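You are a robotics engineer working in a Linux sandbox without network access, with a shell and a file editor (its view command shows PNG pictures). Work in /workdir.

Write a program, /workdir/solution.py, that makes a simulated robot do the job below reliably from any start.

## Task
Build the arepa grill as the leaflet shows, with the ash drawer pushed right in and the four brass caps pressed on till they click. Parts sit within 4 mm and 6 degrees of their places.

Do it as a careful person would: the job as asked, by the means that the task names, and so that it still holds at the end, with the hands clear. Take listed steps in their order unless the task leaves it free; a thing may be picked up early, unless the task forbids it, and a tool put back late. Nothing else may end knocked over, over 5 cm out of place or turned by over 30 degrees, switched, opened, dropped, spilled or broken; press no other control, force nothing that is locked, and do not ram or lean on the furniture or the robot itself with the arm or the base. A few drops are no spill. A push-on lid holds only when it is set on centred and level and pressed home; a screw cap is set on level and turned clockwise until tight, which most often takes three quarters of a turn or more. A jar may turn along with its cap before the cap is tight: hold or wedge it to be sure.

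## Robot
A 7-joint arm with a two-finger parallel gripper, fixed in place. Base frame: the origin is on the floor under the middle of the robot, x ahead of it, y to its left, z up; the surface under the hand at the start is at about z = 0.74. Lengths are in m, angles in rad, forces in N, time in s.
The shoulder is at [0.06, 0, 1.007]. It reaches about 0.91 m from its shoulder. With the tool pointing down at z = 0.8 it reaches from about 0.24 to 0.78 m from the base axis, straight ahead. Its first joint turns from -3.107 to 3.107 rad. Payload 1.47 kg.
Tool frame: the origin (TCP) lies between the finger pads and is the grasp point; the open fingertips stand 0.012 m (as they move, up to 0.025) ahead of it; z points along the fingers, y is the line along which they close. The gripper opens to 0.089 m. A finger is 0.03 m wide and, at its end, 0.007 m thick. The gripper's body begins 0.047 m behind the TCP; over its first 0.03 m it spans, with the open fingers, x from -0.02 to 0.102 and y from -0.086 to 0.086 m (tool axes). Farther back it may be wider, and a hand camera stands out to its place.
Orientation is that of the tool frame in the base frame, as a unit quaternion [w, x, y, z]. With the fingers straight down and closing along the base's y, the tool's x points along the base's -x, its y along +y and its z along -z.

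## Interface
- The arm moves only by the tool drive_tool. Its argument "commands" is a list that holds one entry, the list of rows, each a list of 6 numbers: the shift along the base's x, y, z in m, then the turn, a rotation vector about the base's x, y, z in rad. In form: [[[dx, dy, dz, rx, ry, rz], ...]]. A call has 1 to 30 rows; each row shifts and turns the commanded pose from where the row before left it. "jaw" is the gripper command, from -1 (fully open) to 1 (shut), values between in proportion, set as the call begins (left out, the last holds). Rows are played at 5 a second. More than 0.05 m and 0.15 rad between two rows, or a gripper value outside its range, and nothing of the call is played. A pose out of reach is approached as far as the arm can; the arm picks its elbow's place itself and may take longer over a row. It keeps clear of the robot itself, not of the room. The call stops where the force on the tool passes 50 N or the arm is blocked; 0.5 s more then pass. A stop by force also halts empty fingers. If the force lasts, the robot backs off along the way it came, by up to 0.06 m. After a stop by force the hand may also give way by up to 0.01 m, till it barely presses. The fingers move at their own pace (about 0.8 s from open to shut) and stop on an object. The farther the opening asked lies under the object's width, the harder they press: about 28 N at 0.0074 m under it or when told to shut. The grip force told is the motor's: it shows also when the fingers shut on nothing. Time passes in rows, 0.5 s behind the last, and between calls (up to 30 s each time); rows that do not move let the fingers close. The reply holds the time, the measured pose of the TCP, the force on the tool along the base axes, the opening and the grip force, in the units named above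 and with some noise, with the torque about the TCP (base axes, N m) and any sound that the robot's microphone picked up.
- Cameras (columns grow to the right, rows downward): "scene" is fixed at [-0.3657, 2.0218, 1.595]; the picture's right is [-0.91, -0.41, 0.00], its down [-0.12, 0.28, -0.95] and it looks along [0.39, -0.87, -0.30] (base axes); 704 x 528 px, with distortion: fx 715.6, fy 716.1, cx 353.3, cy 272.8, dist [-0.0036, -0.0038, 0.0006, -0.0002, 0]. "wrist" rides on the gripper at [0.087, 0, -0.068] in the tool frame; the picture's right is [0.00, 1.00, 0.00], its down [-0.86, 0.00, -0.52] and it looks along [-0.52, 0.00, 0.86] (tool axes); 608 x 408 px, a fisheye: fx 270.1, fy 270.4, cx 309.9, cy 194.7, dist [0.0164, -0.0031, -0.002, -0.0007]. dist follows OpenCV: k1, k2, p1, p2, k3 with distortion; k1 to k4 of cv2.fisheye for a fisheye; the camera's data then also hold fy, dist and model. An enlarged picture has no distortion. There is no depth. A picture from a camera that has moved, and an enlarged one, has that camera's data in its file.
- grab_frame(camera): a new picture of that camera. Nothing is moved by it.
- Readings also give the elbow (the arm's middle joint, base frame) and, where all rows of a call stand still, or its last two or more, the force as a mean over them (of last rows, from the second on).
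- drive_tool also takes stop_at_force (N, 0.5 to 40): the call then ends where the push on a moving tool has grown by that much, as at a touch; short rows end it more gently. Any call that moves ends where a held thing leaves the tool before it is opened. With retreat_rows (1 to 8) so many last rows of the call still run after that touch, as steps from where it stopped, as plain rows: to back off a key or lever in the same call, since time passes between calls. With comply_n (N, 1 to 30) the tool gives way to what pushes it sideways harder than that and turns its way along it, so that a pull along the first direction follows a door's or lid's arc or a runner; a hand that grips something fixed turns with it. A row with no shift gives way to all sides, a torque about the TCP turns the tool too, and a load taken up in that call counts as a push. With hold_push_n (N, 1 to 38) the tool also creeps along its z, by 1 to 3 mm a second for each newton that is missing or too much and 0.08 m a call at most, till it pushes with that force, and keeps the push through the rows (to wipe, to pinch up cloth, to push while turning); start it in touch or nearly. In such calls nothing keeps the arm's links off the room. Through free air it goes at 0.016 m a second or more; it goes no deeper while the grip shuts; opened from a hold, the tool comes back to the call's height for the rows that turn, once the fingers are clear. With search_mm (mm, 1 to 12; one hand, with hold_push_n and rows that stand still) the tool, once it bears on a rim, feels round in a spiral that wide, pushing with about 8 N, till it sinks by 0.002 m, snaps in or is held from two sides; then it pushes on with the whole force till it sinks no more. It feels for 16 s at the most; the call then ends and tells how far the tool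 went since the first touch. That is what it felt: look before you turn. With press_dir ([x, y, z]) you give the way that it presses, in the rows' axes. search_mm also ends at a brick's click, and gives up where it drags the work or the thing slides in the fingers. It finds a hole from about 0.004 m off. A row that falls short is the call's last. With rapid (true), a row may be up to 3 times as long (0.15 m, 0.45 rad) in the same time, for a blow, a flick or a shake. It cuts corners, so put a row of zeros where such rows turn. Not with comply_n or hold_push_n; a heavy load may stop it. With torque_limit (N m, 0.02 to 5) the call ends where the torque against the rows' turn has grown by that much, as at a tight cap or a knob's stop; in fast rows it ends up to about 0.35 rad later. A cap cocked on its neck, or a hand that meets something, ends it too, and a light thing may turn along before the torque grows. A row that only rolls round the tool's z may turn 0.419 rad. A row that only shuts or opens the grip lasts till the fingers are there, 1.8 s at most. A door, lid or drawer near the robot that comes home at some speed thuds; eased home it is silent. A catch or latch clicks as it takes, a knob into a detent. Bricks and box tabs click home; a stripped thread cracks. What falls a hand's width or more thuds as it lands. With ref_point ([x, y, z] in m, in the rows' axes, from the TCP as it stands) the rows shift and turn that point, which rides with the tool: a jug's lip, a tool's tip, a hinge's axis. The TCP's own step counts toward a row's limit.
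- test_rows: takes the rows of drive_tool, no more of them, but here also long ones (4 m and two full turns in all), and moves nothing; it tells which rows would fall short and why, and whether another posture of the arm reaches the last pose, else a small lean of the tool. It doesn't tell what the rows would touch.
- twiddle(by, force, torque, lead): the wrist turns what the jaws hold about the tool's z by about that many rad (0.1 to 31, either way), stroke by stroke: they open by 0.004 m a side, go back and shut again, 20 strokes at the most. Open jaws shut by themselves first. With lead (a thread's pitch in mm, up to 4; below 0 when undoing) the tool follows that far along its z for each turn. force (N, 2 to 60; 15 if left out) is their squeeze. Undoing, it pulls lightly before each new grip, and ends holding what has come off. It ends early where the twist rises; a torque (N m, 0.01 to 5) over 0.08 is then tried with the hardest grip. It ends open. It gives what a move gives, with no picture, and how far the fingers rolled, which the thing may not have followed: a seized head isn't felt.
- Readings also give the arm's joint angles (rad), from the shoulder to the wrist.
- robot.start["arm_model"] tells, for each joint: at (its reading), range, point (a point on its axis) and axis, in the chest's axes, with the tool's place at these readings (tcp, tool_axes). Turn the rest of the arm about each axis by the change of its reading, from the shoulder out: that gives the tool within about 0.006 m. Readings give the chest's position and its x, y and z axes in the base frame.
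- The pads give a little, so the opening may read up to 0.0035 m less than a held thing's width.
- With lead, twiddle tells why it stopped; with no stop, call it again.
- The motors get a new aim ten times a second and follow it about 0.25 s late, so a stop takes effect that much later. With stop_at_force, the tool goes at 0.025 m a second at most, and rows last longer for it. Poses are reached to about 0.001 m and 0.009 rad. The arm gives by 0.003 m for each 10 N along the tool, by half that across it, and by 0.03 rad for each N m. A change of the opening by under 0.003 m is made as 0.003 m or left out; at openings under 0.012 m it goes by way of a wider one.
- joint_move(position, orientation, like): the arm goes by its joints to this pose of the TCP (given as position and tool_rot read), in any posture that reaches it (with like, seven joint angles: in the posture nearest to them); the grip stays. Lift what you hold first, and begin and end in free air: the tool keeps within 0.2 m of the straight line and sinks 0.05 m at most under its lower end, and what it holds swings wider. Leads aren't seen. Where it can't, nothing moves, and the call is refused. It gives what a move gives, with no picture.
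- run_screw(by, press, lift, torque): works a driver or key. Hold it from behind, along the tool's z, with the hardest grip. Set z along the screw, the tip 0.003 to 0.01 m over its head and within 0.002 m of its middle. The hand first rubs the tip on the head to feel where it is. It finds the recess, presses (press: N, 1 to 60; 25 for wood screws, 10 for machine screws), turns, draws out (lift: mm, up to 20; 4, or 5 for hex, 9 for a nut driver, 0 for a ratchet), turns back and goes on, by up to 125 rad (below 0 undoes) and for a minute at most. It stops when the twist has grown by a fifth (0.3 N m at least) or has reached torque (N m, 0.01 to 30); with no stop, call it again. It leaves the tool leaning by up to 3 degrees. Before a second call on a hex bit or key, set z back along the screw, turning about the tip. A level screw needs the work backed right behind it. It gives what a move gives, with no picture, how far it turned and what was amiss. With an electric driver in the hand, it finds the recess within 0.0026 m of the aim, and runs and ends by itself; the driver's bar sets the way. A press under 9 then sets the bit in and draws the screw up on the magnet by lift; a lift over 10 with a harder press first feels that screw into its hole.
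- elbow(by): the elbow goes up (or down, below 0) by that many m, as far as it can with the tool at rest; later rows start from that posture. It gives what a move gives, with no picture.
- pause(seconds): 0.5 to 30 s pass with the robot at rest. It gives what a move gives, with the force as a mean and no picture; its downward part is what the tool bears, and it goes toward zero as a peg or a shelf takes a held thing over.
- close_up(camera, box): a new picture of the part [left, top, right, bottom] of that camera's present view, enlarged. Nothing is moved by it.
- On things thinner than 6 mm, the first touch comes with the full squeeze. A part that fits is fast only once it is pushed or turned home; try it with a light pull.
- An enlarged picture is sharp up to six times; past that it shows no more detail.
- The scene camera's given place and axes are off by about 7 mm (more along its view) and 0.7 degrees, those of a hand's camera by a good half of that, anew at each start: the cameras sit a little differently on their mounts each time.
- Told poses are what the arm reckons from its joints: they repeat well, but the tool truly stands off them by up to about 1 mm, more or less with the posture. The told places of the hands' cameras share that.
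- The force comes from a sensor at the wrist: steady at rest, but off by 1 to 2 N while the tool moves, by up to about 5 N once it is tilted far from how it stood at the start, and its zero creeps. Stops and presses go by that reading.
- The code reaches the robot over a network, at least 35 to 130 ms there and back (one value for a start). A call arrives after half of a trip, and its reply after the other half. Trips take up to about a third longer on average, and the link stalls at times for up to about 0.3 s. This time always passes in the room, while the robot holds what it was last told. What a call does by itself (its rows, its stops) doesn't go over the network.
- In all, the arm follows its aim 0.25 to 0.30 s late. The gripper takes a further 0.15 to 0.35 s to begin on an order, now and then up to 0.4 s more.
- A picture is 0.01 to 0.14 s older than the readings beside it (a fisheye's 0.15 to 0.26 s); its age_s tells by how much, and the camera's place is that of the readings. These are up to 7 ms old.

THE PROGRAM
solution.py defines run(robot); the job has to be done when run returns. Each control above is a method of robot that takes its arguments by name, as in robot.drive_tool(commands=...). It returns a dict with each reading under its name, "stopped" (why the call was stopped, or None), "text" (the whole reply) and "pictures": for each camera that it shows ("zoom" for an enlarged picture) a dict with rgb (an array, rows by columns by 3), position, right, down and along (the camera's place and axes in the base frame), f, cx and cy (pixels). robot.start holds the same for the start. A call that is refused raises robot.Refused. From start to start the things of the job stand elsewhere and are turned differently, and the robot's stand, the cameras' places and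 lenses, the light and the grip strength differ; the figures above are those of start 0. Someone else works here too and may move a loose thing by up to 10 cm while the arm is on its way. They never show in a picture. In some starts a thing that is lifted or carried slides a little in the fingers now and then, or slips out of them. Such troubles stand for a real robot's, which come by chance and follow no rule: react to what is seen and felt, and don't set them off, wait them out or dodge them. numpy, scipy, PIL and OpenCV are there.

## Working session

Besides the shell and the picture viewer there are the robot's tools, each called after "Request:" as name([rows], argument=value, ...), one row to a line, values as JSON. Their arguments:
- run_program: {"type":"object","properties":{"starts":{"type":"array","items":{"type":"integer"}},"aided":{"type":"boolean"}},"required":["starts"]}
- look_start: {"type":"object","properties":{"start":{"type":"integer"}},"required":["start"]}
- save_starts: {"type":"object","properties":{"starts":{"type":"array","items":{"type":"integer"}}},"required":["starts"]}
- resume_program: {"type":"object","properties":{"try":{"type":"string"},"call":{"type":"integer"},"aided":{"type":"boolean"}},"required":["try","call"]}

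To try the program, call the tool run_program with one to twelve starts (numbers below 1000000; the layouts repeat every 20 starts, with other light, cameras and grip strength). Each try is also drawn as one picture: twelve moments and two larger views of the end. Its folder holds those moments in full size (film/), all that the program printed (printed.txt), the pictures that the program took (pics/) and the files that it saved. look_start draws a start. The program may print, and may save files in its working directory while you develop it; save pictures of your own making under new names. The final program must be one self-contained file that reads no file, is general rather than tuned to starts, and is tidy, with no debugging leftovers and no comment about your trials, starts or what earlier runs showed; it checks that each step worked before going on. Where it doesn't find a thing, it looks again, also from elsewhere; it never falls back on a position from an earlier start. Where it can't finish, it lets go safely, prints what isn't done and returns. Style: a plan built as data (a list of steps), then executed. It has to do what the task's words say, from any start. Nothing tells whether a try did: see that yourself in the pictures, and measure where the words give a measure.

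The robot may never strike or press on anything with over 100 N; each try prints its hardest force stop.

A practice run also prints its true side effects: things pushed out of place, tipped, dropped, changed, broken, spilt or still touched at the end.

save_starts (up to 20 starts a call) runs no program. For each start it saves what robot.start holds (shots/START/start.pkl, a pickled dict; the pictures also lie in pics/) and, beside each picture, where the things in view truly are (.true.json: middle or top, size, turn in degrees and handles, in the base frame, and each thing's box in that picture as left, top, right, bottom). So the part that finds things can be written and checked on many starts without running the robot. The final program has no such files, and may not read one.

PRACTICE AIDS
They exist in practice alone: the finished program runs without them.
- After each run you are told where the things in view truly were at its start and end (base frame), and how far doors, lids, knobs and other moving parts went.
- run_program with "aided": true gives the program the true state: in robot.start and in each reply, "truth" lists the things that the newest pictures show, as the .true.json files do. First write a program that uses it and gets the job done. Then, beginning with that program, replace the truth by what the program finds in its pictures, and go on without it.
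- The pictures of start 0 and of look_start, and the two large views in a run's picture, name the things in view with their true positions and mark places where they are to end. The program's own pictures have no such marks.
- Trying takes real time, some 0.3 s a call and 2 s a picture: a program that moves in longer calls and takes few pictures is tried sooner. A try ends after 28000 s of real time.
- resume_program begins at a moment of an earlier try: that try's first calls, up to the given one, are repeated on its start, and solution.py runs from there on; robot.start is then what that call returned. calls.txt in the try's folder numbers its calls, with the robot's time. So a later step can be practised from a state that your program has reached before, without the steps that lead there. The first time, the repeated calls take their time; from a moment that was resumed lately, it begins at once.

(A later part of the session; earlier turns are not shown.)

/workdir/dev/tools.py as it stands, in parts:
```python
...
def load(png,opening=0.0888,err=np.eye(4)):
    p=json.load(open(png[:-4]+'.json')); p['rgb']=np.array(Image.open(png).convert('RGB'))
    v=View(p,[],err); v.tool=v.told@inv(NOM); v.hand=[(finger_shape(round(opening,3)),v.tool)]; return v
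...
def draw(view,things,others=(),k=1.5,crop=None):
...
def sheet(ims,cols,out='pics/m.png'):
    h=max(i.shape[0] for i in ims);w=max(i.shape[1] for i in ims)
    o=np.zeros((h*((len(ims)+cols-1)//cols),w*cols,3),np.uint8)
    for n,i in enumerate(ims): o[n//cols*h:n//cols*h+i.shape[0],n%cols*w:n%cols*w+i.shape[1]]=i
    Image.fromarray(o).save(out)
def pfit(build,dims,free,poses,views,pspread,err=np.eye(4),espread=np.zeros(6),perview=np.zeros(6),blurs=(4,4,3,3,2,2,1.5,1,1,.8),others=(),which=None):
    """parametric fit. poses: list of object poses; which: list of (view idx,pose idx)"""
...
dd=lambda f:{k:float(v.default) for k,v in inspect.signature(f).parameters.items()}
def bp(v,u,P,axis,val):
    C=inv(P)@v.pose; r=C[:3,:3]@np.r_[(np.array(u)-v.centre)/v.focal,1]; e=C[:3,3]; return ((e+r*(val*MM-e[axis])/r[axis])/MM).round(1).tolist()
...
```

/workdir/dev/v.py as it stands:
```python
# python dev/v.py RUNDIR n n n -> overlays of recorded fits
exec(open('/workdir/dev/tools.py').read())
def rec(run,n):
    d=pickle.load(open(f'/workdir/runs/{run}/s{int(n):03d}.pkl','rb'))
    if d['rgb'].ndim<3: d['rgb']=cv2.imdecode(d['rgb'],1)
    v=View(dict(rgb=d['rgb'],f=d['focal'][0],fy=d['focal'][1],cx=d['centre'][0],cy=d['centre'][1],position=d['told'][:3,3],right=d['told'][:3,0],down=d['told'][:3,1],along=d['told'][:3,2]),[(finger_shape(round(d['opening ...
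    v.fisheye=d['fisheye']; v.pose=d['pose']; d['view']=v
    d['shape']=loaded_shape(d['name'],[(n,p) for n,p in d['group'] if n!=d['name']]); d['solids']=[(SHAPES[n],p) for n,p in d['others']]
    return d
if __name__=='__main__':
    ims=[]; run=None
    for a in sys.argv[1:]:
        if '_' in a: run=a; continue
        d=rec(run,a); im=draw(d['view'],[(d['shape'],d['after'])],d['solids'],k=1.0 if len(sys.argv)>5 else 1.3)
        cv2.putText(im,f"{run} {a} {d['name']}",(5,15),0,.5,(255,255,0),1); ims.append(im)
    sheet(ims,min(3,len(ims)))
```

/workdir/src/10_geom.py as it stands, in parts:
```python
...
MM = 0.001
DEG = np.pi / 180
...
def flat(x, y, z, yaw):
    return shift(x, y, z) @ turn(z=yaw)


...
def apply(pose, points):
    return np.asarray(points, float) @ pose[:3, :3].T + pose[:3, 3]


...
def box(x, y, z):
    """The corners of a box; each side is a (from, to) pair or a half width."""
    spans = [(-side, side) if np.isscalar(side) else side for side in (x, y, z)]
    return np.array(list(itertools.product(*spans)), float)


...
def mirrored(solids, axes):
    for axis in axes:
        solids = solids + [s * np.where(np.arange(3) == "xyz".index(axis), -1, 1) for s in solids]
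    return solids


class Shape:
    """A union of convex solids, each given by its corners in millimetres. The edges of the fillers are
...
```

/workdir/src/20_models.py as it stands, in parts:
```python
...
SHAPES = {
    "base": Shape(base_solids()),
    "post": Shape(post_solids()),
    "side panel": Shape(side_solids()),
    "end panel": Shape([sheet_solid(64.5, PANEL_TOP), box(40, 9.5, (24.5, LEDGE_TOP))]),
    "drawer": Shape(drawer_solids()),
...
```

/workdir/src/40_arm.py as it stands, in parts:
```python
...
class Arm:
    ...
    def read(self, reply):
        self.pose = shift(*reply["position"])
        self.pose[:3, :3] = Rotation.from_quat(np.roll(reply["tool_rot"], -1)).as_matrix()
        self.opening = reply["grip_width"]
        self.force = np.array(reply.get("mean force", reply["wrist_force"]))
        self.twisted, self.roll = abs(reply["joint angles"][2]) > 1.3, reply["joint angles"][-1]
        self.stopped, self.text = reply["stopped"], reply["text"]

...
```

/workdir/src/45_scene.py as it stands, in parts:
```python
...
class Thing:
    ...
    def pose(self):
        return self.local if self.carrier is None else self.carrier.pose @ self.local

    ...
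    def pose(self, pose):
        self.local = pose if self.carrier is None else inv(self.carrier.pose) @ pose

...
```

View /workdir/pics/m.png

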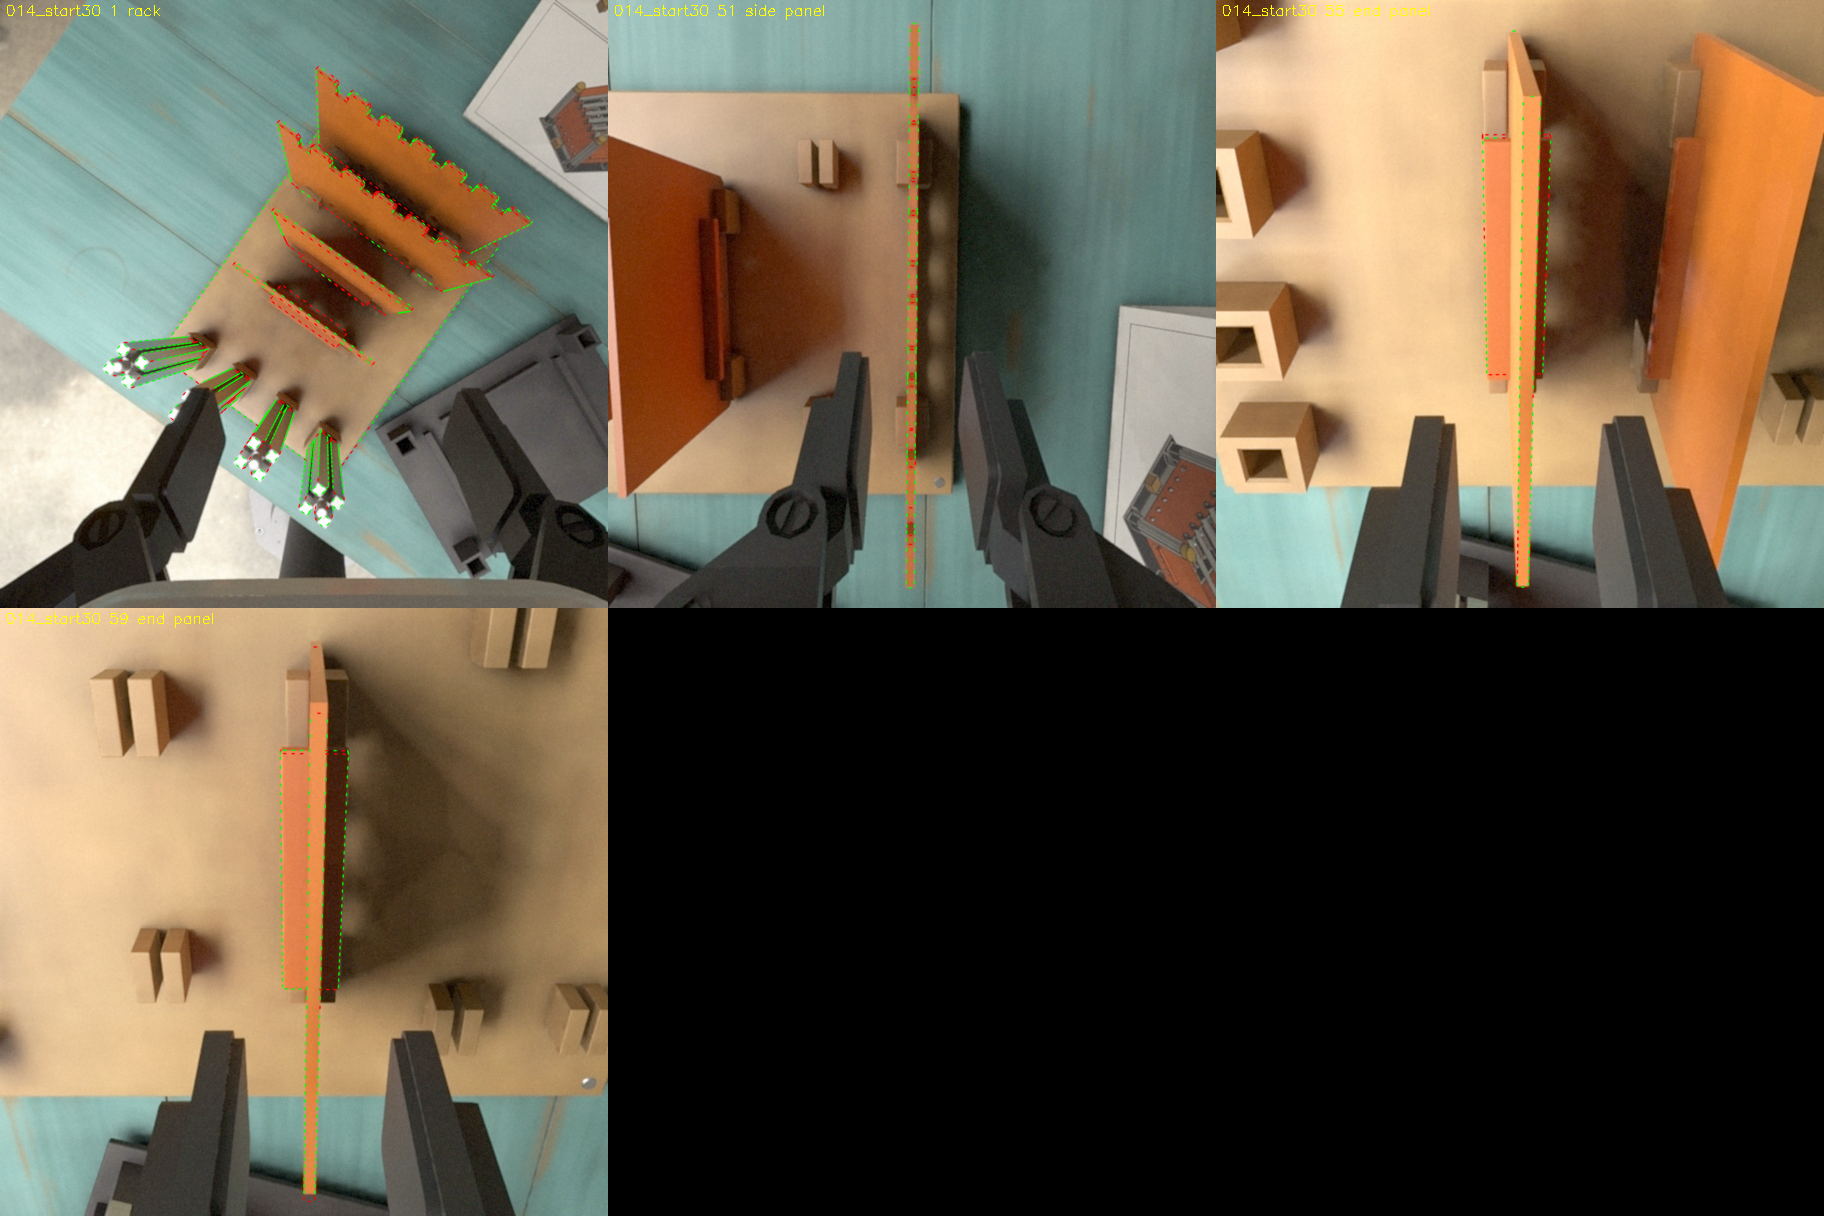

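```bash
cd /workdir; cat > /tmp/a.py <<'E'
exec(open('/workdir/dev/v.py').read().split("if __name__")[0])
D=[rec('014_start30',n) for n in (51,55,59)]
R=[p for n,p in D[0]['others'] if n=='rack'][0]
print(bp(D[2]['view'],(108,72),R,2,26),bp(D[2]['view'],(108,147),R,2,26),bp(D[2]['view'],(145,345),R,2,26),bp(D[2]['view'],(145,392),R,2,26))
print(bp(D[0]['view'],(192,140),R,2,26),bp(D[0]['view'],(192,187),R,2,26),bp(D[2]['view'],(440,400),R,2,26),bp(D[2]['view'],(440,445),R,2,26))
def build(g=2.,t=8.,h=26.,e0=35.,e1=53.,s0=58.,s1=80.,so=12.,si=7.,sh=32.,oy=6.):
    S=[box(154,115,(0,10))]
    for x,(a,b) in ((-26,(e0,e1)),(24,(e0,e1)),(80,(s0,s1)),(130,(s0,s1))):
        S+=[s+(x,oy,0) for s in mirrored([box((g,t),(a,b),(10,h))],'xy')]
    for y in (-81,-27,27,81):
        S+=[apply(flat(-124,y,0,k*90*DEG),box(so,(si,so),(10,sh))) for k in range(4)]
    return S
d=dd(build)
for k in (2,1,0):
    v=D[k]['view']; v.told=v.pose.copy()
    oth=[(SHAPES[n],p) for n,p in D[k]['others'] if n!='rack']+[(D[k]['shape'],D[k]['after'])]
    D[k]['oth']=oth
d,P,_=pfit(build,d,list(d),[R],[x['view'] for x in D],np.array([1,1,0,0,0,5])*MM,perview=np.array([.5,.5,.5,2,2,2])*MM,blurs=(8,8,6,6,4,4,3,3,2,2,1.5,1),others=D[2]['oth'])
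sheet([draw(x['view'],[(Shape(build(**d)),P[0])],x['oth'],k=1) for x in D],3)
E
python /tmp/a.py
```

```text
[-32.3, 61.1, 26.0] [-35.4, 39.9, 26.0] [-32.4, -29.7, 26.0] [-34.8, -50.1, 26.0]
[73.5, 86.1, 26.0] [73.0, 62.7, 26.0] [74.6, -53.8, 26.0] [77.0, -75.5, 26.0]
g=0.00(1.00) t=5.52(0.02) h=25.62(0.09) e0=34.59(0.07) e1=57.07(0.05) s0=60.18(0.05) s1=82.44(0.11) so=14.03(0.02) si=8.35(0.04) sh=32.63(0.06) oy=4.50(0.06) | rms 0.58 w 0.54 n 989
  pose [0.56   0.3582 0.7403] [0.   0.   0.05]
```

View /workdir/pics/m.png

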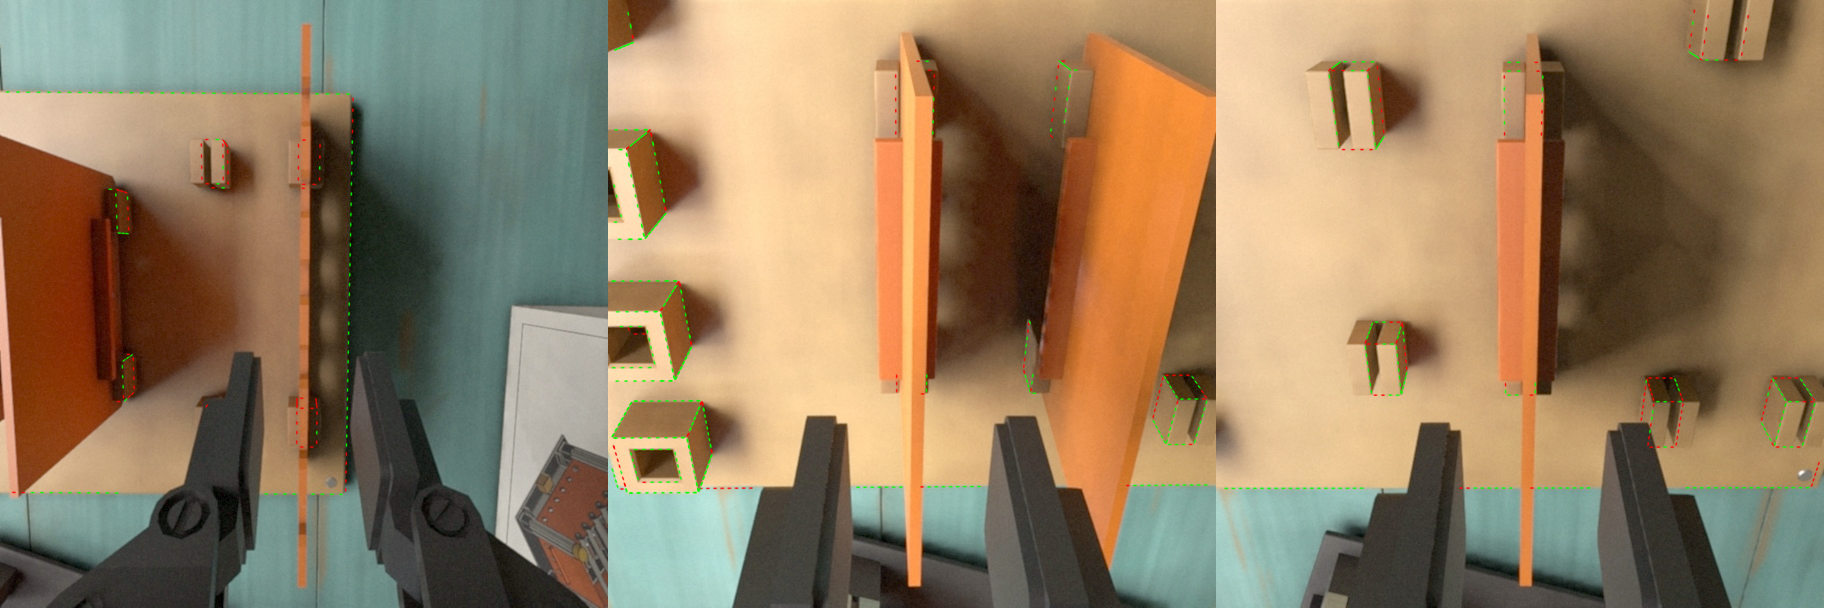

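```bash
cd /workdir; python - <<'E'
s=open('/tmp/a.py').read()
s=s.replace("def build(g=2.,t=8.,h=26.,e0=35.,e1=53.,s0=58.,s1=80.,so=12.,si=7.,sh=32.,oy=6.)","def build(g=1.9,t=7.9,h=26.,e0=34.6,e1=57.,s0=60.,s1=82.4,so=14.,si=8.3,sh=32.6,oy=4.5,x0=-28.,x1=24.,x2=79.,x3=129.)")
s=s.replace("((-26,(e0,e1)),(24,(e0,e1)),(80,(s0,s1)),(130,(s0,s1)))","((x0,(e0,e1)),(x1,(e0,e1)),(x2,(s0,s1)),(x3,(s0,s1)))").replace("blurs=(8,8,6,6,4,4,3,3,2,2,1.5,1)","blurs=(3,3,3,2,2,1.5,1,1)").replace("print(bp","#print(bp")
open('/tmp/a.py','w').write(s)
E
python /tmp/a.py; python - <<'E'
import json
for s in (0,3,10,15):
    seen={}
    for c in ('scene','wrist'):
        for t in json.load(open(f'/workdir/shots/{s}/pics/000_{c}.true.json'))['things']:
            if 'panel' in t['name'] or 'post' in t['name']: seen[tuple(t['centre'])]=t['name'][:6]
    print(s,sorted(seen.items()))
E
```

```text
g=2.04(0.02) t=8.76(0.02) h=27.60(0.09) e0=34.32(0.05) e1=56.30(0.04) s0=59.65(0.05) s1=81.37(0.14) so=14.01(0.02) si=8.33(0.04) sh=32.59(0.06) oy=5.21(0.06) x0=-28.33(0.05) x1=26.49(0.06) x2=78.40(0.06) x3=128.86(0.07) | rms 0.49 w 0.52 n 1282
  pose [0.5598 0.3581 0.7403] [0.   0.   0.01]
0 [((0.435, 0.228, 0.813), 'groove'), ((0.435, 0.282, 0.813), 'groove'), ((0.435, 0.336, 0.813), 'groove'), ((0.435, 0.39, 0.813), 'groove'), ((0.531, 0.315, 0.797), 'ledged'), ((0.584, 0.315, 0.797), 'ledged'), ((0.639, 0.315, 0.797), 'notche'), ((0.689, 0.315, 0.797), 'notche')]
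3 [((0.435, 0.178, 0.813), 'groove'), ((0.435, 0.232, 0.813), 'groove'), ((0.435, 0.286, 0.813), 'groove'), ((0.435, 0.34, 0.813), 'groove'), ((0.531, 0.265, 0.797), 'ledged'), ((0.584, 0.265, 0.797), 'ledged'), ((0.639, 0.265, 0.797), 'notche'), ((0.689, 0.265, 0.797), 'notche')]
10 [((0.435, 0.278, 0.813), 'groove'), ((0.435, 0.332, 0.813), 'groove'), ((0.435, 0.386, 0.813), 'groove'), ((0.435, 0.44, 0.813), 'groove'), ((0.531, 0.365, 0.797), 'ledged'), ((0.584, 0.365, 0.797), 'ledged'), ((0.639, 0.365, 0.797), 'notche'), ((0.689, 0.365, 0.797), 'notche')]
15 [((0.535, 0.278, 0.813), 'groove'), ((0.535, 0.332, 0.813), 'groove'), ((0.535, 0.386, 0.813), 'groove'), ((0.535, 0.44, 0.813), 'groove'), ((0.631, 0.365, 0.797), 'ledged'), ((0.684, 0.365, 0.797), 'ledged'), ((0.739, 0.365, 0.797), 'notche'), ((0.789, 0.365, 0.797), 'notche')]
```

```bash
cd /workdir; for s in 23 26 30 31; do awk '/^== cap 1/{p=1} p' runs/014_start$s/printed.txt | grep -E "let go|snap|push short" | grep -v -E "SOUND|new keys" | cut -c1-110 | paste - - - | sed 's/  */ /g; s/\t/ /g'; done; awk '/^== drawer/{p=1} /^== grate/{p=0} p' runs/014_start30/printed.txt | tail -9 | cut -c1-150
```

```text
 let go at [-104.8 70.8 130.4] F[-0.1 -0.4 0.7] w28.1  c396 t797 at [568.1 102.5 909.9] F[-5.6 -0.5 27.8] w0.0 None {'heard': 'snap'}   push short -1.2
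 let go at [106.2 70.7 130.9] F[0.0 -0.1 1.2] w27.6  c417 t839 at [655.3 -88.6 910.0] F[-5.6 1.1 24.3] w0.0 None {'heard': 'snap'}   push short -1.1
 let go at [-104.6 -68.7 130.6] F[-0.4 -0.6 0.7] w27.6  c435 t873 at [439.4 43.0 909.8] F[-13.3 -2.6 36.3] w0.0 None {'heard': 'snap'}   push short -1.3
 let go at [105.4 -69.3 130.5] F[-0.1 -0.3 0.5] w27.6  c453 t908 at [529.1 -150.4 910.1] F[-8.9 0.9 30.1] w0.0 None {'heard': 'snap'}   push short -1.0
 c383 t773 at [439.0 143.1 897.5] F[0.7 -0.4 -1.5] w27.6 touch {'heard': 'snap'}   let go at [-104.4 70.7 130.0] F[0.7 -0.4 -1.5] w27.6  push short -1.1
 let go at [106.5 70.6 130.7] F[-0.2 0.0 0.9] w27.6  c406 t820 at [632.9 55.2 910.6] F[-3.4 -0.9 25.6] w0.0 None {'heard': 'snap'}   push short -0.9
 let go at [-104.2 -69.4 130.8] F[0.0 -0.5 0.8] w27.6  c424 t854 at [382.1 15.8 910.0] F[0.1 -0.3 1.7] w0.0 touch {'heard': 'snap'}   push short -1.5
 let go at [106.0 -69.8 130.8] F[0.1 -0.3 1.0] w27.6  c444 t891 at [574.7 -74.2 910.6] F[-5.6 -0.4 27.3] w0.0 None {'heard': 'snap'}   push short -0.9
 let go at [-105.5 70.4 130.9] F[0.6 0.4 0.1] w27.6  c435 t855 at [639.4 143.9 910.9] F[-4.4 -1.5 24.3] w0.0 None {'heard': 'snap'}   push short -0.9
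 let go at [105.0 71.2 130.9] F[0.7 0.5 1.0] w27.6  c455 t893 at [566.3 -54.4 910.6] F[-4.8 0.2 27.7] w0.0 None {'heard': 'snap'}   push short -1.2
 let go at [-105.4 -69.3 130.5] F[0.8 0.5 0.0] w27.6  c475 t931 at [509.4 194.8 910.9] F[-5.4 -0.8 28.8] w0.0 None {'heard': 'snap'}   push short -0.9
 let go at [104.6 -68.7 130.9] F[0.4 1.1 0.3] w27.6  c493 t964 at [434.1 -3.6 910.6] F[-9.2 1.3 34.1] w0.0 None {'heard': 'snap'}   push short -1.2
 let go at [-105.5 71.0 131.3] F[0.3 -0.2 1.5] w27.3  c406 t805 at [605.1 148.7 910.0] F[-4.1 -2.1 28.4] w0.0 None {'heard': 'snap'}   push short -1.5
 let go at [105.7 70.8 130.9] F[0.1 -0.1 1.3] w27.9  c426 t843 at [699.9 -39.9 910.3] F[-3.1 0.9 22.4] w0.0 None {'heard': 'snap'}   push short -1.2
 let go at [-104.3 -68.9 131.0] F[0.0 -0.3 1.1] w27.9  c447 t882 at [479.7 83.8 910.1] F[-11.7 -2.9 36.6] w0.0 None {'heard': 'snap'}   push short -1.4
 let go at [105.5 -69.3 130.3] F[0.1 0.1 1.2] w27.6  c468 t920 at [575.3 -105.8 909.9] F[-7.1 0.3 30.3] w0.0 None {'heard': 'snap'}   push short -1.6
  s71 c263 drawer sup 0.87/501 d[0.3 -0.3 0.0][0.0 0.0 0.5] vs truth [-0.4 -0.8 0.8] yaw -0.4 tilt 0
  take drawer [689.6 -349.8 740.3] cost 0.6 lean 18 strain 0 stretch 0.543 roll -127
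  s72 c266 drawer sup 0.73/510 d[-0.4 -0.8 -0.0][0.0 0.0 0.1] vs truth [-0.3 0.1 0.8] yaw -0.3 tilt 0
  s73 c273 drawer (held) sup 0.63>0.63>0.55/212 d[-0.7 -0.3 0.3][0.2 -0.4 0.5] vs truth [-0.8 -1.1 -0.4] yaw -0.7 tilt 0 slid [-1.5 0.2 -0.5]
  s74 c273 base sup 0.67>0.67/452 d[1.2 -0.6 0.0][0.0 0.0 0.0] vs truth [-1.0 -0.4 4.3] yaw 0.4 tilt 0
  let go at [0.6 -24.6 14.3] F[0.6 0.4 -2.7] w30.0
    c284 t580 at [424.9 110.4 780.4] F[-0.8 0.9 0.0] w0.0 touch  
  push short -1.3
  s75 c287 drawer sup 0.69>0.69/169 d[-0.5 0.3 -0.2][0.0 0.0 0.0] vs truth [-0.5 -0.5 0.6] yaw 0.5 tilt 0
```

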